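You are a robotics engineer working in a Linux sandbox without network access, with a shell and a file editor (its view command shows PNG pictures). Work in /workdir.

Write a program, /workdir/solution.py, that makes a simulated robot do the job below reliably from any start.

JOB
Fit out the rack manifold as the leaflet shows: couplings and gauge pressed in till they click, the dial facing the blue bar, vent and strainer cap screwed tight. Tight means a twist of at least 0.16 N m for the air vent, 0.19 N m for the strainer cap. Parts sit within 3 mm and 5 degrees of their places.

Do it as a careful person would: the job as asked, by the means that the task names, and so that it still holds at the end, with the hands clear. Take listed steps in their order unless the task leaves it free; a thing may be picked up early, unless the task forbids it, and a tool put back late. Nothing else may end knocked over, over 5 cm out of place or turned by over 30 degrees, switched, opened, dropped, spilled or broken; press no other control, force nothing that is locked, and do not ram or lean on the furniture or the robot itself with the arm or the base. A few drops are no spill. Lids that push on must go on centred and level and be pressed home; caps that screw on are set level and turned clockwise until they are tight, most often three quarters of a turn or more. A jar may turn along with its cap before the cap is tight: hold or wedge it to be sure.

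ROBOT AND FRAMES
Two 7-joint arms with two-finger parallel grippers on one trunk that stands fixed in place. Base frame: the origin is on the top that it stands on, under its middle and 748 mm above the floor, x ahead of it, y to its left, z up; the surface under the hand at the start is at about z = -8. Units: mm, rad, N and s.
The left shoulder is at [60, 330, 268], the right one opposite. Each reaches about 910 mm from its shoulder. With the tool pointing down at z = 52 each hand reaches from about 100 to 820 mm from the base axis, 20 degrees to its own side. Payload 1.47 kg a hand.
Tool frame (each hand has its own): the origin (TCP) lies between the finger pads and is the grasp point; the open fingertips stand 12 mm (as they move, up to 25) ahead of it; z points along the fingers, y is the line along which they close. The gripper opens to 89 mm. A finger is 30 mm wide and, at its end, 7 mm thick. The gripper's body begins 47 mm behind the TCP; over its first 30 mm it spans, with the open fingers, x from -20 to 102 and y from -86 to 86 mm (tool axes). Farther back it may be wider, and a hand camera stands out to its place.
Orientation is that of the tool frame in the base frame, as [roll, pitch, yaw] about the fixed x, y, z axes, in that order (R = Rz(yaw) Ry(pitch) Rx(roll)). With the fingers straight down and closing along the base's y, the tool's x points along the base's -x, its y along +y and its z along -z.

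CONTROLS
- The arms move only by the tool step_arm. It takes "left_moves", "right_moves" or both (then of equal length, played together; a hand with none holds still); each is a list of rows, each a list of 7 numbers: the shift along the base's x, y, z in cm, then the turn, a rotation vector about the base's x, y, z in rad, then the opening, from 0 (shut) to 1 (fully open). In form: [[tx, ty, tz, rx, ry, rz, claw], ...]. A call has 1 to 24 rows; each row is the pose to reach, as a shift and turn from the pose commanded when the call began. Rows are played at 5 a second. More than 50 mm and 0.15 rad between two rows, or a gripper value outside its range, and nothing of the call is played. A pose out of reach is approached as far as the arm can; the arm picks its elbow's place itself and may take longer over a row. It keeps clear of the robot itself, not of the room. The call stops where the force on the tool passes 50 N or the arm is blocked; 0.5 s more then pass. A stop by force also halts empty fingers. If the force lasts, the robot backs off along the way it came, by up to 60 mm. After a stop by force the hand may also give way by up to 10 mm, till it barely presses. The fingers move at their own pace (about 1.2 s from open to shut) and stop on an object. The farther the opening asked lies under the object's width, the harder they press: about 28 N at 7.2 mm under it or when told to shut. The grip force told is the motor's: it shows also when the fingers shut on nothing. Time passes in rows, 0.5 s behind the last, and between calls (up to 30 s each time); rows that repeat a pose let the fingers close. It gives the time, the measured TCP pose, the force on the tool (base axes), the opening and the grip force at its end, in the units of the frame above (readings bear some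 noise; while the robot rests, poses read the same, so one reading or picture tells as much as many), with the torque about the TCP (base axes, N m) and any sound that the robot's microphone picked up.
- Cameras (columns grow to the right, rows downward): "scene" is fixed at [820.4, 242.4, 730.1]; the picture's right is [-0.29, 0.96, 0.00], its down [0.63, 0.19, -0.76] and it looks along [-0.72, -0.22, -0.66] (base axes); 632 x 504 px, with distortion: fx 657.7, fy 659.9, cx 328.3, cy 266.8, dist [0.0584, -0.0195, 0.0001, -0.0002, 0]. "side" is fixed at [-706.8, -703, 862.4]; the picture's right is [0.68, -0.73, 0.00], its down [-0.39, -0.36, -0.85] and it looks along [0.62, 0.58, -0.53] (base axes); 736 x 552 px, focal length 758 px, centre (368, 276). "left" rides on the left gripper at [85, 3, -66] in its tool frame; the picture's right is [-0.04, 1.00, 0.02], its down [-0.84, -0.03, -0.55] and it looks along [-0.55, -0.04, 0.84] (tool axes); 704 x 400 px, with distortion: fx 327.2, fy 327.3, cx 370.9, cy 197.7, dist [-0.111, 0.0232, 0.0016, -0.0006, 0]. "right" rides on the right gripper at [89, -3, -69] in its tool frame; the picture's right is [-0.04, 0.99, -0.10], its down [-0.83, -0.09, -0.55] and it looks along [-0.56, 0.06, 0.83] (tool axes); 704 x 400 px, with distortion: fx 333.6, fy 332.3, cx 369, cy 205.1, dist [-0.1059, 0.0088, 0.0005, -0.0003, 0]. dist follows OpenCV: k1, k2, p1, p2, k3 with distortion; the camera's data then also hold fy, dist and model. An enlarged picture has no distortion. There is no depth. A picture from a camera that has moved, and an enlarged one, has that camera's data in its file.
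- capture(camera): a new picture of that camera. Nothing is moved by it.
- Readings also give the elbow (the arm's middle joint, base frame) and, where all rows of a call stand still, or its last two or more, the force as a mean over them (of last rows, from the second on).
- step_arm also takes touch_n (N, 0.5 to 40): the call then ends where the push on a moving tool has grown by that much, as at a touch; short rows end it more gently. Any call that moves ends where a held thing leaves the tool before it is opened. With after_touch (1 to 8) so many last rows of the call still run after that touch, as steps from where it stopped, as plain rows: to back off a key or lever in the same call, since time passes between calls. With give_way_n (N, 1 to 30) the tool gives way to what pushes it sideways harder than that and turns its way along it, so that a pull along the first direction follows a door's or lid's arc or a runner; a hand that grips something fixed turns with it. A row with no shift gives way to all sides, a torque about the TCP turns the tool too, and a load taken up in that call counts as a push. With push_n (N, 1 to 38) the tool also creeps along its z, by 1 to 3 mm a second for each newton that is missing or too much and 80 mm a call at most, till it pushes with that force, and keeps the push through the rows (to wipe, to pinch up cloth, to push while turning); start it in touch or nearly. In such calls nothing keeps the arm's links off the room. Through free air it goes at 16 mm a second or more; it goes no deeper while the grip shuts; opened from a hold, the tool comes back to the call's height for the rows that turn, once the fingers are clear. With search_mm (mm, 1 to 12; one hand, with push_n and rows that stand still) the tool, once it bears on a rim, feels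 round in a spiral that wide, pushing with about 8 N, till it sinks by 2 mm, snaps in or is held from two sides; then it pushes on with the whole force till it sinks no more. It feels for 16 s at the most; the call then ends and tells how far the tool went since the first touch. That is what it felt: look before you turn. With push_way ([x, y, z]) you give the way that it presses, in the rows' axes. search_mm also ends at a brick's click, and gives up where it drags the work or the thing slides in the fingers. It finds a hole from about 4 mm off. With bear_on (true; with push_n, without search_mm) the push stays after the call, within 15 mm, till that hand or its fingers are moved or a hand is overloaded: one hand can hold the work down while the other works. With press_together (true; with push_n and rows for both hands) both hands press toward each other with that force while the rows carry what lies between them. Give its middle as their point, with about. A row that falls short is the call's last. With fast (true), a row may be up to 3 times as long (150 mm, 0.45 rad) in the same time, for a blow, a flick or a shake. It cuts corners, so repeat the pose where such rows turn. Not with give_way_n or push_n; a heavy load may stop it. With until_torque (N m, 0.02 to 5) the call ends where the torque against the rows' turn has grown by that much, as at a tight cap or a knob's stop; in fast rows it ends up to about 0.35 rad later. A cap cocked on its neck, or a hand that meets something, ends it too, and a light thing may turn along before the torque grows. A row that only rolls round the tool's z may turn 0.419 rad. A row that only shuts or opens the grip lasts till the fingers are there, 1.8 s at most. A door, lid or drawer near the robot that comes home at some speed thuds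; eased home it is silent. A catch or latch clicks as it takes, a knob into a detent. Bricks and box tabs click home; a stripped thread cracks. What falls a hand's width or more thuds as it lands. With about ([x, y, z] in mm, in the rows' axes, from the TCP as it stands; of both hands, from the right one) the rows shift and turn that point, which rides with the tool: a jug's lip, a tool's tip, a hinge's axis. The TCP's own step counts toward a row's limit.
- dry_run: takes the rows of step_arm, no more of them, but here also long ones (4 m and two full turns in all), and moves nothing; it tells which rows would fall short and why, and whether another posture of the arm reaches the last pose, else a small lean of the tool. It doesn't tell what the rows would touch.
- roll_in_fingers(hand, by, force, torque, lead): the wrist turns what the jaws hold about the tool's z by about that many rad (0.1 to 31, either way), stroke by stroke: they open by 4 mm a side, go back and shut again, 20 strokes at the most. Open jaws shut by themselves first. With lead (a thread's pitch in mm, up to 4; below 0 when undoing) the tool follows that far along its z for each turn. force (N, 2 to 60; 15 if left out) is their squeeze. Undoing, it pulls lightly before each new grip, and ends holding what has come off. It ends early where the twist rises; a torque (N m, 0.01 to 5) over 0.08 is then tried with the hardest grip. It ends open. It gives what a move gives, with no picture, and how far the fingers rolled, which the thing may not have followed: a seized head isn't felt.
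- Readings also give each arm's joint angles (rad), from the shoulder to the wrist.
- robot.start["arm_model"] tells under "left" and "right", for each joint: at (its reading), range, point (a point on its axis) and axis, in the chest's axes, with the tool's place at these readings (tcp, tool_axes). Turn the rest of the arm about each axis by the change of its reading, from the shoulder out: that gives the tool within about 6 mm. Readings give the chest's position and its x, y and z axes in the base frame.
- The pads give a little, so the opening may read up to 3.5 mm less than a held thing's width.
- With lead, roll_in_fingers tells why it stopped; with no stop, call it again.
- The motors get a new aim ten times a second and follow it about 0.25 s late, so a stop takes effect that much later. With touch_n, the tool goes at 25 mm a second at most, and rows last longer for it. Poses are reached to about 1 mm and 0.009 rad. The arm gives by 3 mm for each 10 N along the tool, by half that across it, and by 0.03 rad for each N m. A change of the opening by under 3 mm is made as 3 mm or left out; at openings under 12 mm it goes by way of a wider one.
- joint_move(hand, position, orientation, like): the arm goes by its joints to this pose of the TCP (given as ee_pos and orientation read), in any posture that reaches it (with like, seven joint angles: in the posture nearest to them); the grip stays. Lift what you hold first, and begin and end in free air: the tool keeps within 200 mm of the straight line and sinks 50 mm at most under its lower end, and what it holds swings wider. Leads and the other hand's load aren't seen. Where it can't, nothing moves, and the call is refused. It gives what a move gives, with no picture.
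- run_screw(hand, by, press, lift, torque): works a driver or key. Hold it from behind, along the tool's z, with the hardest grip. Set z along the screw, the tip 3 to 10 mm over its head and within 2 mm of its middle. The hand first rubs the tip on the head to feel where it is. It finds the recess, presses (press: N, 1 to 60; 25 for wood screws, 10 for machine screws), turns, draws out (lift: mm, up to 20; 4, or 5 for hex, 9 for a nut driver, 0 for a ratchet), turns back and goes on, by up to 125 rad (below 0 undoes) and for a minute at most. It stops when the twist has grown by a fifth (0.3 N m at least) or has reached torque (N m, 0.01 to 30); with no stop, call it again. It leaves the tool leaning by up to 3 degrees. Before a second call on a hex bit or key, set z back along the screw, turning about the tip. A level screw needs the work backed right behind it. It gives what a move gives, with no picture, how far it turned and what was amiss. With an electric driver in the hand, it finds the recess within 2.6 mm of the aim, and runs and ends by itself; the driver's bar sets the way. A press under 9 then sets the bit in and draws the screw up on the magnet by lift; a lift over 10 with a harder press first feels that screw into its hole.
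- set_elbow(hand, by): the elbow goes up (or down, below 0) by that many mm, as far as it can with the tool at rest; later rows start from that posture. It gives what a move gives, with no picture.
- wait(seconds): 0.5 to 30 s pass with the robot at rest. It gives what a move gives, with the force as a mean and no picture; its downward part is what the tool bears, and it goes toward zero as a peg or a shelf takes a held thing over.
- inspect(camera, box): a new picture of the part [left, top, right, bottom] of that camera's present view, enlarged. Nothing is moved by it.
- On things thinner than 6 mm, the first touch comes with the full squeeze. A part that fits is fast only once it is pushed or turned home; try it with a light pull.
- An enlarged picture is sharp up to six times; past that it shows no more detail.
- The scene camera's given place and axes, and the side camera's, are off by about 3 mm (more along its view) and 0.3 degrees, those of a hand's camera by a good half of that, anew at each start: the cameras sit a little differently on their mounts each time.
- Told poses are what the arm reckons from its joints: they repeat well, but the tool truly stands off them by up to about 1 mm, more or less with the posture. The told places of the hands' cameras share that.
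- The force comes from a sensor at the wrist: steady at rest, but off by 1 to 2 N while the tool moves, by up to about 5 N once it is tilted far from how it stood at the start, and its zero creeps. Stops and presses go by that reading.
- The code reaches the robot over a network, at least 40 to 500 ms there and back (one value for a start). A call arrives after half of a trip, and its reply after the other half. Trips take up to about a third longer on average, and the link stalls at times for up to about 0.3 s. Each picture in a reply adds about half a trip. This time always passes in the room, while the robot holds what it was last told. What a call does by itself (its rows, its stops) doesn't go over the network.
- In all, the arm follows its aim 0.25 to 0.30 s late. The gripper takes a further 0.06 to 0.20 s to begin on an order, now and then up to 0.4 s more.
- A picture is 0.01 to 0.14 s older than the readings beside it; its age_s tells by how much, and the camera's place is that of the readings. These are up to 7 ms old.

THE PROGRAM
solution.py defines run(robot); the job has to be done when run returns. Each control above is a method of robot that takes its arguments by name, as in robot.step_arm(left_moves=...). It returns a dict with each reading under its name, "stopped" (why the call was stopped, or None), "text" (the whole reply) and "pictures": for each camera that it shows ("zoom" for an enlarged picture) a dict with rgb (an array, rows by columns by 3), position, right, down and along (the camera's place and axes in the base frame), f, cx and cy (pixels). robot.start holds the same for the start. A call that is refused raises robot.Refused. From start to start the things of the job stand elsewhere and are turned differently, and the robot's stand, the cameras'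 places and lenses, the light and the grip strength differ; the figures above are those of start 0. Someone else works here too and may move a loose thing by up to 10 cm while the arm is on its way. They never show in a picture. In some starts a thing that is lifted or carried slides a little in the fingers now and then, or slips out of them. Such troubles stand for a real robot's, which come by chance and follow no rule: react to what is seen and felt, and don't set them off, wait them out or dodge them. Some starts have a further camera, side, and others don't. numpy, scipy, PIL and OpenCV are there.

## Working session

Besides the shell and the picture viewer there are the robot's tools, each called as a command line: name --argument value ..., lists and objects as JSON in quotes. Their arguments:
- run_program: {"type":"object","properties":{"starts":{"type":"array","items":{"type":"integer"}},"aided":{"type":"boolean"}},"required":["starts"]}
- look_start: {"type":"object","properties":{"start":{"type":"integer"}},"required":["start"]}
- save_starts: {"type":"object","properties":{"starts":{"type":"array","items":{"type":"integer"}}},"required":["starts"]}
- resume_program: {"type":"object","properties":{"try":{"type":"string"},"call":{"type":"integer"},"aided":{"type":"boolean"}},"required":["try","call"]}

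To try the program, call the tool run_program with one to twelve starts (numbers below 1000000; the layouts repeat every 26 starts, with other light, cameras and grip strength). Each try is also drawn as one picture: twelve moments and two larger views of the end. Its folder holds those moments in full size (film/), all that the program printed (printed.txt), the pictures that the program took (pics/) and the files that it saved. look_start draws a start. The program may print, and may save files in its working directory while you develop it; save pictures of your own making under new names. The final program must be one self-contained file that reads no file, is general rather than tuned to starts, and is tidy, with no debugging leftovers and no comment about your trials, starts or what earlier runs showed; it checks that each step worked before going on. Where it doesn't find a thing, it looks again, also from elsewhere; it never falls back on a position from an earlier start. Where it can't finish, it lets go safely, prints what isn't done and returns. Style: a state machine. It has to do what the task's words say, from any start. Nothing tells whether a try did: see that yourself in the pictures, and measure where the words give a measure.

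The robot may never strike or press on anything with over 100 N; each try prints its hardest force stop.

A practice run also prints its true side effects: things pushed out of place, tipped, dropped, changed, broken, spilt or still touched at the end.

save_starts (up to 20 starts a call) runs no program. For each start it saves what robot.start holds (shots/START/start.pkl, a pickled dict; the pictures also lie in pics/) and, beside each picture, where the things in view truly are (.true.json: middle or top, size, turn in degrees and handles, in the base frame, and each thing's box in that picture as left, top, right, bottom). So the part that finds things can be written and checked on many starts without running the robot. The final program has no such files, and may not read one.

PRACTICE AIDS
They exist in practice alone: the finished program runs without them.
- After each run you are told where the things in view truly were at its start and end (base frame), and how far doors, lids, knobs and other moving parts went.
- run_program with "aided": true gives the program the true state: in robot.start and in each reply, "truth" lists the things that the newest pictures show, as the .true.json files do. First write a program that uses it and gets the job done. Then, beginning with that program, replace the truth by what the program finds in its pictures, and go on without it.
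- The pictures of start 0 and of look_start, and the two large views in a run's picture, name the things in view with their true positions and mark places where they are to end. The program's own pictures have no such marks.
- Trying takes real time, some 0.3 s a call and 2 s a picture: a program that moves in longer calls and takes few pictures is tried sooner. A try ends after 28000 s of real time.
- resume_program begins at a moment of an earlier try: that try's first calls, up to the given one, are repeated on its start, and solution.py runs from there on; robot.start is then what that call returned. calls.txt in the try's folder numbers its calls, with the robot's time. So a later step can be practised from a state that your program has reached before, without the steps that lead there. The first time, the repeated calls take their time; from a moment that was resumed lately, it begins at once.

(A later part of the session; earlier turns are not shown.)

```bash
cd /workdir; wc -l src/*; cat src/00_head.py src/05_dbg.py src/10_geometry.py src/20_arm.py
```

```text
    12 src/00_head.py
    58 src/05_dbg.py
   169 src/10_geometry.py
   167 src/20_arm.py
   157 src/30_view.py
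   173 src/40_rig.py
   239 src/50_plan.py
   166 src/60_manifold.py
   411 src/65_parts.py
   214 src/70_room.py
   391 src/75_grips.py
   198 src/80_survey.py
   312 src/85_hands.py
   263 src/90_job.py
  2930 total
from contextlib import suppress
from copy import copy
from dataclasses import dataclass, replace
from functools import cached_property

import cv2
import numpy as np
from scipy import ndimage
from scipy.optimize import least_squares
from scipy.sparse.csgraph import dijkstra
from scipy.spatial.transform import Rotation

import pickle as _pickle, time as _time
np.set_printoptions(suppress=True, linewidth=200, precision=2)
class DBG:
    views = []; notes = []; t0 = _time.time(); rig = None; n = 0; f = None; truth = {}; off = False
    @classmethod
    def log(c, *a):
        if c.off: return print(*a) if c.off in ('print','all') else None
        if c.f is None: c.f = open('log.txt', 'w')
        print('[%d %.0fs cpu%.0f real%.0f]' % (c.n, c.rig.readings['time'] if c.rig else 0, _time.process_time(), _time.time() - c.t0), *[round(float(x), 2) if isinstance(x, (float, np.floating)) else x for x in a], file=c.f, flush=True)
    @classmethod
    def call(c, rig, control, args, r):
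        c.rig = rig; c.n += 1
        if 'truth' in r: c.truth = r['truth']
        if control in ('capture', 'inspect'): return
        h = args.get('hand') or ('left' if 'left_moves' in args else 'right')
        ex = {k: v for k, v in r.items() if not k.startswith(('stopped', 'text', 'time', 'truth', 'pictures', 'chest', 'arm_model', 'left_', 'right_')) and 'joints allow' not in k and 'stops so' not in k}
        op = {k: v for k, v in args.items() if k not in ('hand', 'left_moves', 'right_moves', 'position', 'orientation', 'like')}
        if control == 'dry_run': return c.log('  . dry', ex)
        c.log('  .', control[:5], h[0], op or '', r[h + '_ee_pos'], 'F', r[h + '_force'], 'T', r[h + '_ft_torque'], 'w', r[h + '_width'], r[h + '_gripper_force'], 'q', np.round(r[h + '_joint angles'], 2), (r['stopped'] or '')[:130], ex or '')
    @classmethod
    def view(c, v):
        v.n = c.n; c.views.append(dict(png=cv2.imencode(".png", v.rgb)[1], focal=v.focal, middle=v.middle, distortion=v.distortion, n=c.n, camera=v.camera, pose=v.pose.copy(), told=v.told, balls=v.robot_balls.astype(np.float32), truth=c.truth))
    @classmethod
    def note(c, tag, **k): c.notes.append(dict(tag=tag, n=c.n, **k))
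    @classmethod
    def dump(c): _pickle.dump(dict(views=c.views, notes=c.notes), open('dbg.pkl', 'wb'))


    NAME = {'red coupling': 'red port coupling', 'blue coupling': 'blue port coupling', 'air vent': 'air vent', 'strainer': 'mesh strainer', 'strainer cap': 'strainer cap', 'gauge': 'push-in gauge'}
    @classmethod
    def true_miss(c, part, tag='TRUE', axes=None):
        ts = [t for t in (c.truth or []) if t['name'] == c.NAME[part.kind.name]]
        if not ts: return c.log(tag, part.kind.name, part.centre)
        t = min(ts, key=lambda t: np.linalg.norm(t['centre'] - part.centre)); d = t['centre'] - part.centre
        c.log(tag, part.kind.name, 'true-model', d.round(1), '' if axes is None else (d @ axes).round(1), 'tilt', t['tilt'], 'yaw', t['yaw'], 'model yaw %.0f' % np.degrees(np.arctan2(part.pose[1, 0], part.pose[0, 0])), 'foot/top', (np.array(t['foot_top_z']) - [part.at(0)[2], part.at(part.kind.length)[2]]).round(1))
    @classmethod
    def held(c, H, tag):
        p = H.held_part(); T = H.rig.pose(H.load.hand)
        c.note('held', what=tag, pose=p.pose.copy(), tool=T, kind=p.kind.name, ports={k: q.pose.copy() for k, q in H.room.in_ports.items()})
        c.true_miss(p, 'HELD ' + tag, T[:3, :3])
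    @classmethod
    def peek(c, rig, hand, part):
        if c.truth: rig.look(hand); c.true_miss(part)
    @classmethod
    def checkpoint(c, job):
        K = list(dict.fromkeys(STEPS.values())); r = job.room
        c.note('check', time=job.rig.readings['time'], numbers=r.manifold.numbers, bare=np.packbits(r.bare), leaflet=[b.__dict__ for b in r.leaflet], loose=[(K.index(p.kind), p.pose) for p in r.loose], ports={k: p.pose for k, p in r.in_ports.items()}, done=set(job.done), corr=dict(job.rig.corrections), tones=dict(job.rig.bench_tones), aim=dict(job.rig.aim), jaws=dict(job.rig.jaws))
    resume = None; skip = ()
    @classmethod
    def main(c, job):
        if c.resume:
            d = c.resume; K = list(dict.fromkeys(STEPS.values())); r = job.room; r.set_manifold(Manifold(*d['numbers'])); r.bare = np.unpackbits(d['bare'])[:r.bare.size].reshape(r.bare.shape) > 0
            for b in d['leaflet']: B = Box.__new__(Box); B.__dict__.update(b); r.leaflet.append(B)
            r.loose = [Part(K[k], r.manifold.scale, p) for k, p in d['loose']]; r.in_ports = {k: Part(STEPS[k], r.manifold.scale, p) for k, p in d['ports'].items()}; r.map_unknown()
            job.done = d['done']; job.rig.corrections.update(d['corr']); job.rig.bench_tones.update(d['tones']); job.rig.aim = d['aim']; job.rig.jaws = d['jaws']; job.survey = job.choose
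        job.done |= set(c.skip)
        try: job.run()
        finally: c.dump()
# ----------------------------------------------------------------------------
# Geometry
# ----------------------------------------------------------------------------
EX, EY, UP = np.eye(3)


def norm(v):
    return np.linalg.norm(v, axis=-1)


def unit(v):
    v = np.asarray(v, float)
    return v / np.maximum(norm(v), 1e-9)[..., None]


def level(angle):
    """The level unit vector that has this heading."""
    return np.array([np.cos(angle), np.sin(angle), 0.0])


def heading(v):
    return float(np.arctan2(v[1], v[0]))


def wrap(angle):
    return (angle + np.pi) % (2 * np.pi) - np.pi


def around(count):
    return np.arange(count) * 2 * np.pi / count


def all_around(count):
    """Unit vectors spread evenly over all directions."""
    heights = (np.arange(count) + 0.5) * 2 / count - 1
    return [np.sqrt(1 - height ** 2) * level(2.4 * k) + height * UP for k, height in enumerate(heights)]


def turn(vector):
    return Rotation.from_rotvec(vector).as_matrix()


def turn_between(start, end):
    """Rotation vector, in base axes, from the axes of one pose to those of another."""
    return Rotation.from_matrix(end[..., :3, :3] @ np.swapaxes(start[..., :3, :3], -1, -2)).as_rotvec()


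def roll_pitch_yaw(pose):
    yaw = heading(pose[:3, 0])
    rest = turn(-yaw * UP) @ pose[:3, :3]
    return [heading([rest[1, 1], -rest[1, 2]]), heading([rest[0, 0], -rest[2, 0]]), yaw]


def axes_from(z, x):
    """Right-handed axes with the given z and with x as near as may be to the given x."""
    z = unit(z)
    y = np.cross(z, x)
    if norm(y) < 1e-6:
        y = np.cross(z, np.roll(z, 1) * [1, -1, 1])
    y = unit(y)
    return np.stack([np.cross(y, z), y, z], 1)


def pose_of(axes, place):
    pose = np.eye(4)
    pose[:3, :3], pose[:3, 3] = axes, place
    return pose


def inverse(pose):
    return pose_of(pose[:3, :3].T, -pose[:3, :3].T @ pose[:3, 3])


def carry(pose, points):
    return np.asarray(points, float) @ pose[:3, :3].T + pose[:3, 3]


def shifted(pose, shift):
    return pose_of(pose[:3, :3], pose[:3, 3] + shift)


def turned(pose, vector, about=None):
    about = pose[:3, 3] if about is None else about
    axes = turn(vector)
    return pose_of(axes @ pose[:3, :3], about + axes @ (pose[:3, 3] - about))


def corner_distance(side, end):
    return np.hypot(np.maximum(side, 0), np.maximum(end, 0)) + np.minimum(np.maximum(side, end), 0)


def first_hit(enter, leave):
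    return np.where((enter < leave) & (enter > 0), enter, np.inf)


class Box:
    def __init__(self, pose, low, high):
        low, high = np.array(low, float), np.array(high, float)
        self.centre, self.axes, self.half = carry(pose, (low + high) / 2), pose[:3, :3], (high - low) / 2
        self.extent = np.abs(self.axes) @ self.half

    def distance(self, points):
        out = np.abs((points - self.centre) @ self.axes) - self.half
        return norm(np.maximum(out, 0)) + np.minimum(out.max(-1), 0)

    def hit(self, eye, rays):
        ways = rays @ self.axes + 1e-9
        middle, half = (self.centre - eye) @ self.axes / ways, self.half / np.abs(ways)
        return first_hit((middle - half).max(-1), (middle + half).min(-1))


class Drum:
    def __init__(self, start, end, radius):
        start, end = np.array(start, float), np.array(end, float)
        self.centre, self.axis = (start + end) / 2, unit(end - start)
        self.half, self.radius = norm(end - start) / 2, radius
        self.extent = np.abs(self.axis) * self.half + radius * np.sqrt(np.maximum(1 - self.axis ** 2, 0))

    def distance(self, points):
        offset = points - self.centre
        along = offset @ self.axis
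        side = np.sqrt(np.maximum((offset ** 2).sum(-1) - along ** 2, 0)) - self.radius
        return corner_distance(side, np.abs(along) - self.half)

    def hit(self, eye, rays):
        offset = self.centre - eye
        along, ways = offset @ self.axis, rays @ self.axis + 1e-9
        across = np.maximum((rays ** 2).sum(-1) - ways ** 2, 1e-9)
        nearest = (rays @ offset - along * ways) / across
        chord = np.sqrt(np.maximum(nearest ** 2 - (offset @ offset - along ** 2 - self.radius ** 2) / across, 0))
        middle, half = along / ways, self.half / np.abs(ways)
        return first_hit(np.maximum(nearest - chord, middle - half), np.minimum(nearest + chord, middle + half))

    def mirror(self, points, rays):
        """The directions in which rays leave the points of the surface that they hit."""
        along = ((points - self.centre) @ self.axis)[..., None]
        normals = np.where(np.abs(along) > self.half - 0.01, self.axis, unit(points - self.centre - along * self.axis))
        return unit(rays - 2 * (rays * normals).sum(-1, keepdims=True) * normals)


class Heap:
    """Whatever stands, up to a height, on the marked cells of a level grid."""

    def __init__(self, marked, corner, pitch, top):
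        self.corner, self.pitch, self.top = corner, pitch, top
        self.field = pitch * (ndimage.distance_transform_edt(~marked) - ndimage.distance_transform_edt(marked) - 1)
        self.centre, self.extent = np.zeros(3), np.array([np.inf, np.inf, top])

    def distance(self, points):
        side = sample(self.field, (points - self.corner)[..., 1::-1] / self.pitch)
        return corner_distance(side, points[..., 2] - self.top)


def clearance(solids, centres, radii, enough=40.0):
    """Least gap between each set of balls (one set a row) and the solids, capped at `enough`."""
    points = centres.reshape(-1, 3)
    radius = np.broadcast_to(radii, centres.shape[:-1]).reshape(-1)
    gap = np.full(len(points), enough)
    columns = np.ascontiguousarray(points.T, np.float32)
    reach = (radius + enough).astype(np.float32)
    for solid in solids:
        near = np.flatnonzero(np.abs(columns[1] - solid.centre[1]) < reach + solid.extent[1])
        for k in (0, 2):
            near = near[np.abs(columns[k, near] - solid.centre[k]) < reach[near] + solid.extent[k]]
        if len(near):
            gap[near] = np.minimum(gap[near], solid.distance(points[near]) - radius[near])
    return gap.reshape(centres.shape[:-1]).min(-1)


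# ----------------------------------------------------------------------------
# The robot's body: shape and kinematics
# ----------------------------------------------------------------------------
HANDS = ("left", "right")
FULL_OPENING = 88.7
PAD_HALF_WIDTH = 16.0
JOINT_MARGIN = 0.09
JOINT_STIFFNESS = np.array([1500, 1150, 750, 780, 800, 700, 800.0])  # N m per rad


def other(hand):
    return HANDS[hand == "left"]


def tip_reach(opening):
    """How far the fingertips stand ahead of the TCP at this opening."""
    return float(np.interp(opening, [0, 15, 30, 45, 60, 75, 89], [24.2, 24.8, 24.6, 23.4, 21.0, 17.2, 12.0]))


def finger_balls(opening):
    """Balls (x, y, z, radius; tool frame) that cover both fingers and their links."""
    tip, face = tip_reach(opening), opening / 2
    balls = [(x, face + 3.2, tip - z, 3.3) for x in (-13, -6.5, 0, 6.5, 13) for z in (3.1, 9)]
    balls += [(x, face + 4, tip - z, 4.2) for x in (-12, 0, 12) for z in (15, 22, 30, 37)]
    balls += [(x, face + 8.5, tip - z, 4.3) for x in (-4, 4) for z in (12, 20, 28, 36)]
    balls += [(x, face + 9.5, tip - 46, 8.5) for x in (-7, 7)]
    balls += [(0, face + 26, tip - 61, 11), (0, face + 43 - opening / 8, tip - 69 - opening / 8, 11)]
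    balls = np.array(balls)
    return np.vstack([balls, balls * [1, -1, 1, 1]])


def palm_balls(mount):
    """Balls that cover the gripper's body and the camera on its mount (tool frame)."""
    camera = mount[:3, 3] - 15 * mount[:3, 2]
    balls = [(x, y, -61, 15) for x in (-11, 11) for y in (-36, -12, 12, 36)]
    balls += [(0, y, -85, 31) for y in (-24, 0, 24)] + [(0, y, -115, 37) for y in (-16, 16)]
    balls += [(0, 0, -147, 46), (0, 0, -180, 42), (0, 42, -172, 16), (-42, 0, -94, 23), (-42, 0, -116, 23)]
    balls += [(*camera, 21), (*((camera + [37, 0, -125]) / 2), 14)]
    return np.array(balls)


def stand_solids(arms):
    """The post between the arms, and the column under each arm."""
    solids = [Drum([0, 0, -30], [0, 0, 45], 53), Drum([0, 0, 0], [0, 0, 90], 40),
              Box(np.eye(4), [-118, -30, 78], [72, 30, 110]), Drum([0, 0, 100], [-210, 0, 920], 27)]
    for arm in arms:
        foot = arm.shoulder * [1, 1, 0]
        solids += [Drum(foot - 30 * UP, foot + 12 * UP, 64), Drum(foot, arm.shoulder, 50)]
    return solids


def foot_plates(arms):
    return [Box(pose_of(np.eye(3), arm.shoulder * [1, 1, 0]), [-93, -67, -30], [82, 67, 1]) for arm in arms]


class Arm:
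    """Kinematics of one arm, for many postures at a time."""

    def __init__(self, model, chest):
        self.at = np.array(model["at"])
        self.low, self.high = np.array(model["range"]).T
        self.points = carry(chest, model["point"])
        self.axes = unit(model["axis"]) @ chest[:3, :3].T
        tool_axes = Rotation.from_matrix(np.array(model["tool_axes"]).T).as_matrix()
        self.tool = chest @ pose_of(tool_axes, model["tcp"])
        self.cross = np.array([np.cross(axis, np.eye(3)).T for axis in self.axes])
        self.shoulder = self.points[0]
        self.sense = np.sign(self.axes[0, 2])

    def chain(self, joints):
        """Points and axes of the joints, and the tool's pose, for each row of joint angles."""
        count = len(joints)
        sine, versine = np.sin(joints - self.at), 1 - np.cos(joints - self.at)
        axes = np.broadcast_to(np.eye(3), (count, 3, 3))
        place, last = np.broadcast_to(self.points[0], (count, 3)), self.points[0]
        points, directions = np.empty((count, 7, 3)), np.empty((count, 7, 3))
        for k, cross in enumerate(self.cross):
            place, last = place + axes @ (self.points[k] - last), self.points[k]
            points[:, k], directions[:, k] = place, axes @ self.axes[k]
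            axes = axes @ (np.eye(3) + sine[:, k, None, None] * cross + versine[:, k, None, None] * (cross @ cross))
        tool = np.tile(np.eye(4), (count, 1, 1))
        tool[:, :3, :3], tool[:, :3, 3] = axes @ self.tool[:3, :3], place + axes @ (self.tool[:3, 3] - last)
        return points, directions, tool

    def link_balls(self, points, directions):
        """Centres and radii of balls that cover the links from the shoulder to the flange."""
        shoulder, upper, elbow, wrist, flange = (points[:, k] for k in (0, 2, 3, 4, 6))
        at_shoulder, at_elbow, forearm, at_wrist, tool = (self.sense * directions[:, k] for k in (1, 3, 4, 5, 6))
        rise = unit(upper - shoulder)
        balls = [(shoulder + aside * at_shoulder + along * rise, radius) for aside, along, radius in (
            (0, 0, 62), (68, 0, 62), (72, 52, 52), (68, 105, 56), (0, 105, 54), (0, 160, 50), (0, 220, 52))]
        balls += [(elbow + 8 * at_elbow, 56), (elbow - 58 * at_elbow, 56)]
        balls += [(wrist - aside * at_elbow - back * forearm, radius) for aside, back, radius in (
            (58, 270, 56), (0, 255, 50), (0, 200, 47), (0, 150, 47))]
        balls += [(wrist - aside * at_wrist - back * forearm, radius) for aside, back, radius in (
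            (42, 105, 44), (58, 55, 40), (50, 0, 48), (-5, 0, 48))]
        balls += [(flange - 100 * tool, 48), (flange - 55 * tool, 43)]
        return np.stack([centre for centre, _ in balls], 1), np.array([radius for _, radius in balls], float)

    def solve(self, poses, joints, rounds=8):
        """Joint angles that reach the poses by least movement from `joints`, and which of them do."""
        joints = np.array(joints, float)
        open_rows = np.arange(len(joints))
        for count in range(rounds + 1):
            points, directions, tool = self.chain(joints[open_rows])
            goal = poses[open_rows]
            error = np.hstack([(goal[:, :3, 3] - tool[:, :3, 3]) / 300, turn_between(tool, goal)])
            busy = norm(error) > 1.5e-3
            open_rows = open_rows[busy]
            if count == rounds or not len(open_rows):
                break
            sweep = np.cross(directions[busy], tool[busy, None, :3, 3] - points[busy]) / 300
            effect = np.concatenate([sweep, directions[busy]], 2)
            gram = np.swapaxes(effect, 1, 2) @ effect + 2e-3 * np.eye(6)
            step = (effect @ np.linalg.solve(gram, error[busy, :, None]))[..., 0]
            joints[open_rows] += step / np.maximum(np.abs(step).max(1, keepdims=True) / 0.5, 1)
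        reached = np.ones(len(joints), bool)
        reached[open_rows] = False
        return joints, reached

    def postures(self, poses, near):
        """Postures of several kinds that reach the poses, one of them like `near`: (index of the pose, joint angles)."""
        offset = poses[:, :3, 3] - 240 * poses[:, :3, 2] - self.shoulder
        kinds = [(0, 0, 0)] + [(swing, roll, 1.2) for swing in (0, -0.9, 0.9) for roll in (0, -1.7, 1.7)]
        kinds += [(side * swing, side * roll, bend) for side in (-1, 1)
                  for swing, roll, bend in ((1.7, -1.2, 1.2), (0.9, 2.6, -0.7), (1.5, 2.0, -0.9), (0.5, 0, -0.5))]
        index = np.repeat(np.flatnonzero(norm(offset) < 720), len(kinds))
        if not len(index):
            return index, np.empty((0, 7))
        swing, roll, bend = np.tile(kinds, (len(index) // len(kinds), 1)).T
        span = norm(offset[index])
        seeds = np.zeros((len(index), 7))
        seeds[:, 0] = self.sense * np.arctan2(offset[index, 1], offset[index, 0]) + swing
        seeds[:, 1] = np.interp(span, [150, 400, 650], [-1.0, 0.1, 1.0])
        seeds[:, 2], seeds[:, 4], seeds[:, 5] = -0.8 * swing, roll, bend
        seeds[:, 3] = np.interp(span, [150, 400, 650], [2.7, 1.9, 0.8])
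        seeds[::len(kinds), :6] = near[:6]
        tool = self.chain(seeds)[2]
        wanted = poses[index, :3, 0]
        seeds[:, 6] = self.sense * np.arctan2((wanted * tool[:, :3, 1]).sum(1), (wanted * tool[:, :3, 0]).sum(1))
        joints, reached = self.solve(poses[index], seeds, 20)
        middle = (self.low + self.high) / 2
        joints = middle + wrap(joints - middle)
        good = reached & (self.room(joints) > JOINT_MARGIN)
        return index[good], joints[good]

    def room(self, joints):
        """How far the joint that is nearest to a limit stays from it."""
        return np.minimum(joints - self.low, self.high - joints).min(-1)

    def strain(self, joints):
        """A cost for postures that are near a limit, near a singular pose or much twisted."""
        near_limit = np.maximum(0.55 - np.minimum(joints - self.low, self.high - joints), 0).sum(-1)
        singular = np.maximum(0.45 - np.abs(joints[..., 5]), 0) + np.maximum(0.9 - joints[..., 3], 0)
        return 3 * near_limit + 3 * singular + 0.25 * joints[..., 2] ** 2 + 0.06 * joints[..., 4] ** 2

    def compliance(self, joints):
        """The shift (mm) and turn (rad) of the tool for each N and N m that acts on it."""
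        points, directions, tool = (item[0] for item in self.chain(joints[None]))
        effect = np.hstack([np.cross(directions, tool[:3, 3] - points) / 1000, directions]).T
        give = effect / JOINT_STIFFNESS @ effect.T
        give[:3] *= 1000
        give[:3, :3] += 0.13 * (np.eye(3) + np.outer(tool[:3, 2], tool[:3, 2]))
        give[3:, 3:] += 0.03 * np.eye(3)
        return give
```

```bash
cd /workdir; cat src/40_rig.py src/50_plan.py
```

```text
# ----------------------------------------------------------------------------
# The robot's controls
# ----------------------------------------------------------------------------
TOUCH = 3.0  # N


class Setback(Exception):
    """A step did not work as it should."""


class Refusal(Setback):
    """The robot did not take a call."""


def rows_through(start, goals, step=30.0, swing=0.12):
    """Poses, at most `step` mm and `swing` rad apart, that lead straight from goal to goal."""
    poses = []
    for goal in goals:
        shift, spin = (goal - start)[:3, 3], turn_between(start, goal)
        count = max(1, int(np.ceil(max(norm(shift) / step, norm(spin) / swing))))
        poses += [shifted(turned(start, spin * k / count), shift * k / count) for k in range(1, count + 1)]
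        start = goal
    return poses


class Rig:
    """Sends the calls and keeps the latest readings and the commanded poses."""

    def __init__(self, robot):
        self.robot = robot
        self.readings = dict(robot.start)
        chest_axes = Rotation.from_matrix(np.array(self.readings["chest axes"]).T).as_matrix()
        chest = pose_of(chest_axes, self.readings["chest position"])
        self.arms = {hand: Arm(self.readings["arm_model"][hand], chest) for hand in HANDS}
        self.aim = {hand: self.pose(hand) for hand in HANDS}
        self.jaws = {hand: self.opening(hand) for hand in HANDS}
        self.lenses = dict(self.readings["pictures"])
        for camera in HANDS + ("scene",):
            if camera not in self.lenses:
                self.lenses[camera] = robot.capture(camera=camera)["pictures"][camera]
        self.corrections = {camera: np.eye(4) for camera in self.lenses}
        self.bench_tones = {camera: USUAL_BENCH_TONES for camera in self.lenses}
        self.mounts = {hand: inverse(self.pose(hand)) @ View(self.lenses[hand], hand, np.eye(4)).told
                       for hand in HANDS}
        self.clicked = False

    def pose(self, hand):
        axes = Rotation.from_euler("xyz", self.readings[hand + "_orientation"]).as_matrix()
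        return pose_of(axes, self.readings[hand + "_ee_pos"])

    def height(self, hand):
        return self.readings[hand + "_ee_pos"][2]

    def joints(self, hand):
        return np.array(self.readings[hand + "_joint angles"])

    def opening(self, hand):
        return self.readings[hand + "_width"]

    def force(self, hand):
        return np.array(self.readings[hand + "_force"])

    def torque(self, hand):
        return np.array(self.readings[hand + "_ft_torque"])

    def balls(self, hand):
        """Balls (x, y, z, radius) that cover an arm and its hand as they stand."""
        arm = self.arms[hand]
        centres, radii = arm.link_balls(*arm.chain(self.joints(hand)[None])[:2])
        tool = np.vstack([palm_balls(self.mounts[hand]), finger_balls(self.opening(hand))])
        return np.vstack([np.c_[centres[0], radii], np.c_[carry(self.pose(hand), tool[:, :3]), tool[:, 3]]])

    def call(self, control, **arguments):
        try:
            reply = getattr(self.robot, control)(**arguments)
        except self.robot.Refused as refusal:
            raise Refusal(f"{control} was refused: {refusal}") from None
        self.readings.update(reply)
        self.clicked |= any(word in str(reply.get("heard")) for word in ("snap", "click"))
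        DBG.call(self, control, arguments, reply)  #DBG
        return reply

    def follow(self, hand, poses, **options):
        """Moves through the poses, one a row. Tells whether the move was stopped on its way."""
        claw = float(np.clip(self.jaws[hand] / FULL_OPENING, 0, 1))
        for first in range(0, len(poses), 24):
            start, part = self.aim[hand], poses[first:first + 24]
            rows = [[*((pose - start)[:3, 3] / 10).tolist(), *turn_between(start, pose).tolist(), claw]
                    for pose in part]
            reply = self.call("step_arm", **{hand + "_moves": rows}, **options)
            short = any("out of reach" in key for key in reply)
            self.aim[hand] = self.pose(hand) if reply["stopped"] or short else part[-1]
            if reply["stopped"]:
                return True
            if short and norm((self.pose(hand) - part[-1])[:3, 3]) > 2:
                raise Setback(f"the {hand} arm fell short of its pose")
        return False

    def glide(self, hand, goal, step=30.0, swing=0.12, rest=0, **options):
        """Moves straight to a pose. Tells whether the move was stopped on its way."""
        return self.follow(hand, rows_through(self.aim[hand], [goal], step, swing) + [goal] * rest, **options)

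    def move(self, hand, goal, step=30.0, rest=0):
        """Moves straight to a pose through free air."""
        if self.glide(hand, goal, step, rest=rest):
            raise Setback(f"the {hand} arm was stopped on its way")

    def rise(self, hand, by, step=30.0):
        self.move(hand, shifted(self.aim[hand], by * UP), step)

    def lower(self, hand, goal, offset, step):
        """Feels its way to an offset from a pose, making up for what the arm misses its aim by. True at a touch."""
        pose = self.pose(hand)
        aim = shifted(turned(self.aim[hand], turn_between(pose, goal)), (goal - pose)[:3, 3] + offset)
        return self.glide(hand, aim, step, rest=1, touch_n=TOUCH)

    def set_jaws(self, hand, opening):
        self.jaws[hand] = float(np.clip(opening, 0, FULL_OPENING))
        self.follow(hand, [self.aim[hand]] * 3)

    def swing(self, hand, joints, goal):
        """Moves by the joints to a pose, in the posture nearest to the given one."""
        reply = self.call("joint_move", hand=hand, position=goal[:3, 3].tolist(), orientation=roll_pitch_yaw(goal),
                          like=joints.tolist())
        self.aim[hand] = self.pose(hand) if reply["stopped"] else goal
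        if reply["stopped"]:
            raise Setback(f"the {hand} arm was stopped: {reply['stopped']}")

    def bear(self, hand, push, zero, contact):
        """Shifts the aim so that the tool bears straight down on `contact` with `push` N and no side force."""
        missing = push * UP - (self.force(hand) - zero)
        lever = (contact - self.pose(hand)[:3, 3]) / 1000
        change = -self.arms[hand].compliance(self.joints(hand)) @ np.r_[missing, np.cross(lever, missing)]
        return self.glide(hand, shifted(turned(self.aim[hand], change[3:]), change[:3]), step=2.5, rest=2)

    def search(self, hand, reach, push):
        """Feels round for a hole under what the hand holds. Gives what the robot tells of it."""
        row = [0.0] * 6 + [self.jaws[hand] / FULL_OPENING]
        reply = self.call("step_arm", **{hand + "_moves": [row] * 4}, search_mm=reach, push_n=push, push_way=[0, 0, -1])
        self.aim[hand] = self.pose(hand)
        return reply["stopped"] or ""

    def view_of(self, picture, camera):
        view = View(picture, camera, self.corrections[camera])
        view.robot_balls = np.vstack([self.balls(hand) for hand in HANDS])
        view.bench_tones = self.bench_tones[camera]
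        return view

    def look(self, camera):
        view = self.view_of(self.call("capture", camera=camera)["pictures"][camera], camera)
        DBG.view(view)  #DBG
        return view

    def blind_view(self, camera):
        """The camera's present geometry, without a new picture."""
        view = self.view_of(self.lenses[camera], camera)
        if camera in HANDS:
            view.pose = self.pose(camera) @ self.mounts[camera] @ self.corrections[camera]
        return view

    def zoom(self, camera, points, border):
        """An enlarged picture that shows the points and `border` mm around them."""
        whole, points = self.blind_view(camera), np.atleast_2d(points)
        pixels = whole.project(points)
        spare = (border * whole.focal[0] / np.maximum(whole.depth(points), 20))[:, None]
        low = np.clip((pixels - spare).min(0), 0, whole.size - 16)
        high = np.clip((pixels + spare).max(0) + 1, low + 16, whole.size)
        box = [int(value) for value in (*low, *high)]
        view = self.view_of(self.call("inspect", camera=camera, box=box)["pictures"]["zoom"], camera)
        DBG.view(view)  #DBG
        return view


# ----------------------------------------------------------------------------
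# Planning of clear postures and ways
# ----------------------------------------------------------------------------
TRAVEL_GAP = 10.0


class NoWay(Setback):
    """No clear way was found; nothing has moved."""


def ball_gap(centres, radii, other_centres, other_radii):
    squares = ((centres ** 2).sum(-1)[..., :, None] + (other_centres ** 2).sum(-1)[..., None, :]
               - 2 * centres @ np.swapaxes(other_centres, -1, -2))
    return (np.sqrt(np.maximum(squares, 0)) - radii[:, None] - other_radii).min((-1, -2))


class Planner:
    """Plans for one arm, with its jaws at a given opening and perhaps a load, among given solids."""

    def __init__(self, rig, hand, solids, opening=None, load=None, hazard=None, other_parked=False, leeway=0.0):
        self.rig, self.hand, self.arm, self.solids = rig, hand, rig.arms[hand], solids
        self.hazard = hazard  # tells, for places, how bad it would be if the load fell from there
        opening = max(rig.opening(hand), rig.jaws[hand]) if opening is None else opening
        palm = palm_balls(rig.mounts[hand]) + [0, 0, 0, 3]
        load = np.empty((0, 4)) if load is None else load
        self.tool = np.vstack([palm, finger_balls(opening), load])
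        fingers = [(0, side * (opening / 2 + out), tip_reach(opening) - back, 20)
                   for side in (-1, 1) for out, back in ((4, 12), (30, 65))]
        self.rough_tool = np.vstack([palm[8:], fingers, load])
        # The robot lets a hand a few mm at most into these balls around the columns of its arms.
        columns = np.array([(*arm.shoulder[:2], *ball) for arm in rig.arms.values() for ball in ((66, 89), (164, 78))])
        self.columns = columns[:, :3], columns[:, 3] - leeway
        self.hand_balls = self.tool[:len(self.tool) - len(load)]
        partner = rig.arms[other(hand)]
        posture = park_posture(partner) if other_parked else rig.joints(other(hand))
        points, directions, tool = partner.chain(posture[None])
        centres, radii = partner.link_balls(points, directions)
        self.partner = (np.vstack([centres[0], carry(tool[0], [[20, 0, -110], [0, 0, -30]])]), np.r_[radii, 100, 90])

    @staticmethod
    def placed(poses, balls):
        return balls[:, :3] @ np.swapaxes(poses[:, :3, :3], 1, 2) + poses[:, None, :3, 3]

    def tool_gap(self, poses, enough=20.0):
        """Gap between the hand alone and the room, for each pose."""
        return clearance(self.solids, self.placed(poses, self.tool), self.tool[:, 3], enough)

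    def column_gap(self, poses):
        return ball_gap(self.placed(poses, self.hand_balls), self.hand_balls[:, 3], *self.columns)

    def gap(self, joints):
        """Gap between the whole arm and everything else, for each posture."""
        points, directions, poses = self.arm.chain(joints)
        links, link_radii = self.arm.link_balls(points, directions)
        outer = np.concatenate([links[:, 11:], self.placed(poses, self.rough_tool)], 1)
        radii = np.r_[link_radii[11:], self.rough_tool[:, 3]]
        own = np.min([self.column_gap(poses), ball_gap(links[:, 11:], link_radii[11:], *self.columns),
                      ball_gap(outer[:, 2:], radii[2:], links[:, :6], link_radii[:6]) - 18,
                      ball_gap(outer[:, 8:], radii[8:], links[:, 9:12], link_radii[9:12]) - 10,
                      ball_gap(outer, radii, *self.partner) - 18,
                      ball_gap(links[:, 5:11], link_radii[5:11], *self.partner) - 18], 0)
        room = np.minimum(self.tool_gap(poses), clearance(self.solids, links[:, 5:], link_radii[5:] + 10, 20.0))
        return np.where(own > 0, room, np.minimum(room, own))

    def trace(self, joints, ways):
        """Follows ways (one a row, each a series of poses) from postures.

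        Gives the postures at their ends and the least gap on each; below 0 where the arm cannot follow.
        """
        joints, least = joints.copy(), np.full(len(joints), np.inf)
        for k in range(ways.shape[1]):
            rows = np.flatnonzero(least > 0)
            if not len(rows):
                break
            found, reached = self.arm.solve(ways[rows, k], joints[rows])
            smooth = reached & (self.arm.room(found) > JOINT_MARGIN) & (np.abs(found - joints[rows]).max(1) < 0.7)
            joints[rows] = found
            least[rows] = np.minimum(least[rows], np.where(smooth, self.gap(found), -1))
        return joints, least

    def reach(self, poses, lifts=None, start=None):
        """Clear postures for the poses; with `lifts`, those from which the hand comes straight down these shifts.

        Gives the index of the pose, the posture and a cost, one entry a posture.
        The cost includes the way from the posture `start`, or from the present one.
        """
        start = self.rig.joints(self.hand) if start is None else start
        poses = np.asarray(poses).reshape(-1, 4, 4)
        nothing = np.empty(0, int), np.empty((0, 7)), np.empty(0)
        clear = np.flatnonzero(self.tool_gap(poses, 1.0) > 0) if len(poses) else []
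        if not len(clear):
            return nothing
        index, joints = self.arm.postures(poses[clear], start)
        if not len(index):
            return nothing
        gap = self.gap(joints)
        index, joints, gap = clear[index[gap > 0]], joints[gap > 0], gap[gap > 0]
        cost = self.arm.strain(joints) + 2 * ramp(gap, 6, 0)
        if lifts is not None and len(index):
            ways = np.repeat(poses[index, None], 4, 1)
            ways[:, :, :3, 3] += lifts[index, None] * np.array([[0.15], [0.4], [0.7], [1]])
            joints, least = self.trace(joints, ways)
            index, joints, cost = index[least > 0], joints[least > 0], cost[least > 0]
        if not len(index):
            return nothing
        free = self.gap(joints) > 0.5 * TRAVEL_GAP
        cost = np.maximum(cost, self.arm.strain(joints)) + self.exposure(start, joints)
        cost += (0.4 if self.hazard else 0.12) * norm((joints - start) * [1, 1, 1, 1, 0.8, 0.8, 0.5])
        return index[free], joints[free], cost[free]

    def exposure(self, starts, ends):
        """For lines in joint space, the length (m) of the load's way, weighted by the hazard on it."""
        joints = starts + np.linspace(0, 1, 7)[:, None, None] * (ends - starts)
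        if not self.hazard or not joints.size:
            return 0.0
        places = self.arm.chain(joints.reshape(-1, 7))[2][:, :3, 3].reshape(7, -1, 3)
        return (norm(np.diff(places, axis=0)) * self.hazard((places[1:] + places[:-1]) / 2)).sum(0) / 1000

    def low_postures(self, start, goal, chance):
        """Postures between two others, with the tool hardly higher than it is at these."""
        share = chance.uniform(0.1, 0.9, (50, 1))
        joints = start + share * (goal - start) + chance.normal(0, 0.1, (50, 7))
        poses, (first, last) = self.arm.chain(joints)[2], self.arm.chain(np.array([start, goal]))[2][:, :3, 3]
        poses[:, :3, 3] = first + share * (last - first) + chance.normal(0, 60, (50, 3))
        poses[:, 2, 3] = max(first[2], last[2]) + chance.uniform(-20, 90, 50)
        joints, reached = self.arm.solve(poses, joints)
        return joints[reached]

    def raised(self, joints):
        """Postures with the tool ever higher above where `joints` has it."""
        pose, found = self.arm.chain(joints[None])[2][0], [joints]
        for height in (50, 120, 200, 280):
            posture, reached = self.arm.solve(shifted(pose, height * UP)[None], found[-1][None])
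            if not reached[0]:
                break
            found.append(posture[0])
        return found[1:]

    def way(self, goal):
        """Postures that lead from the present one to `goal`, joined by straight lines in joint space."""
        start = self.rig.joints(self.hand)
        ends = np.array([start, goal])
        end_gaps = self.gap(ends)
        if end_gaps[1] < -3:
            raise NoWay(f"no room for the {self.hand} arm")
        upright = []
        for place, joints in zip(self.arm.chain(ends)[2][:, :3, 3], ends):
            swing = self.arm.sense * heading(place - self.arm.shoulder)
            upright += [[swing, -0.25, 0, 1.75, roll, 1.55, joints[6]] for roll in (0, joints[4])]
        nodes = np.array([start, goal, *self.raised(start), *self.raised(goal), *upright])
        chance = np.random.default_rng(0)
        if self.hazard:
            nodes = np.vstack([nodes, self.low_postures(start, goal, chance)])
        checked = {}
        for extra in (0, 40, 80, 120):
            share = chance.random((extra, 1))
            strewn = (nodes[chance.integers(len(nodes), size=extra)] * share
                      + nodes[chance.integers(len(nodes), size=extra)] * (1 - share) + chance.normal(0, 0.3, (extra, 7)))
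            fresh = strewn if extra else nodes[2:]
            fresh = fresh[(self.arm.room(fresh) > JOINT_MARGIN) & (self.gap(fresh) > TRAVEL_GAP)]
            nodes = np.vstack([nodes if extra else ends, fresh])
            route = self.shortest_clear_route(nodes, end_gaps, checked)
            if route:
                return list(nodes[route[1:]])
        raise NoWay(f"no clear way for the {self.hand} arm")

    def shortest_clear_route(self, nodes, end_gaps, checked):
        """The shortest route from node 0 to node 1; an edge is checked only once a route would use it."""
        lengths = norm((nodes[:, None] - nodes) * [1, 1, 1, 1, 0.6, 0.6, 0.3]) + 0.4
        a, b = np.triu_indices(len(nodes), 1)
        lengths[a, b] = lengths[b, a] = lengths[a, b] + 4 * self.exposure(nodes[a], nodes[b])
        for _ in range(150):
            for (a, b), clear in checked.items():
                if not clear:
                    lengths[a, b] = lengths[b, a] = np.inf
            before = dijkstra(lengths, indices=0, return_predecessors=True)[1]
            if before[1] < 0:
                return None
            route = [1]
            while route[0]:
                route.insert(0, int(before[route[0]]))
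            for a, b in zip(route, route[1:]):
                if (a, b) not in checked:
                    span = np.abs(nodes[b] - nodes[a]).max()
                    share = np.linspace(0, 1, int(span / 0.03) + 2)
                    need = np.full(len(share), TRAVEL_GAP)
                    for node, distance in ((a, share * span), (b, (1 - share) * span)):
                        if node < 2:
                            need = np.minimum(need, end_gaps[node] - 1 + 15 * distance)
                    checked[a, b] = (self.gap(nodes[a] + share[:, None] * (nodes[b] - nodes[a])) >= need).all()
                if not checked[a, b]:
                    break
            else:
                return route
        return None

    def legs(self, start, goal):
        """Cuts a line in joint space into legs on which the tool keeps near a straight line."""
        share = np.linspace(0, 1, 13)[:, None]
        places = self.arm.chain(start + share * (goal - start))[2][:, :3, 3]
        bow = norm(places - (places[0] + share * (places[-1] - places[0]))).max()
        dip = places[[0, -1], 2].min() - places[:, 2].min()
        if bow < 150 and dip < 35 and np.abs(goal - start).max() < 2.4:
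            return [goal]
        middle = (start + goal) / 2
        return self.legs(start, middle) + self.legs(middle, goal)

    def steer(self, goal, pose):
        """Leads the tool row by row along the line to a posture, leaving the elbow to the robot."""
        start = self.rig.joints(self.hand)
        share = np.linspace(0, 1, int(np.abs(goal - start).sum() / 0.1) + 2)[1:, None]
        poses = list(self.arm.chain(start + share * (goal - start))[2])
        if self.rig.follow(self.hand, rows_through(self.rig.aim[self.hand], poses[:-1] + [pose])):
            raise Setback(f"the {self.hand} arm was stopped on its way")

    def travel(self, goal, pose=None):
        """Brings the arm to the posture `goal` (and the tool exactly to `pose`) on a clear way."""
        for _ in range(5):
            stops = [self.rig.joints(self.hand)] + self.way(goal)
            legs = [leg for a, b in zip(stops, stops[1:]) for leg in self.legs(a, b)]
            ends = list(self.arm.chain(np.array(legs))[2])
            ends[-1] = ends[-1] if pose is None else pose
            for leg, end in zip(legs, ends):
                try:
                    self.rig.swing(self.hand, leg, end)
                except Refusal:
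                    DBG.log("refused", leg.round(2), __import__("sys").exc_info()[1])  #DBG
                    self.steer(leg, end)
                if leg is legs[-1]:
                    return
                if np.abs(self.rig.joints(self.hand) - leg).max() > 0.35:
                    DBG.log("posture off", (self.rig.joints(self.hand) - leg).round(2), leg.round(2))  #DBG
                    break
        raise Setback(f"the {self.hand} arm does not take the planned posture")


def park_posture(arm):
    """High up and turned outward, so that the arm and the bulge of its shoulder are away from the work."""
    return np.array([arm.sense * (2.2 if arm.shoulder[1] > 0 else -2.8), -0.25, 0, 1.4, 0, 1.9, 0])
```

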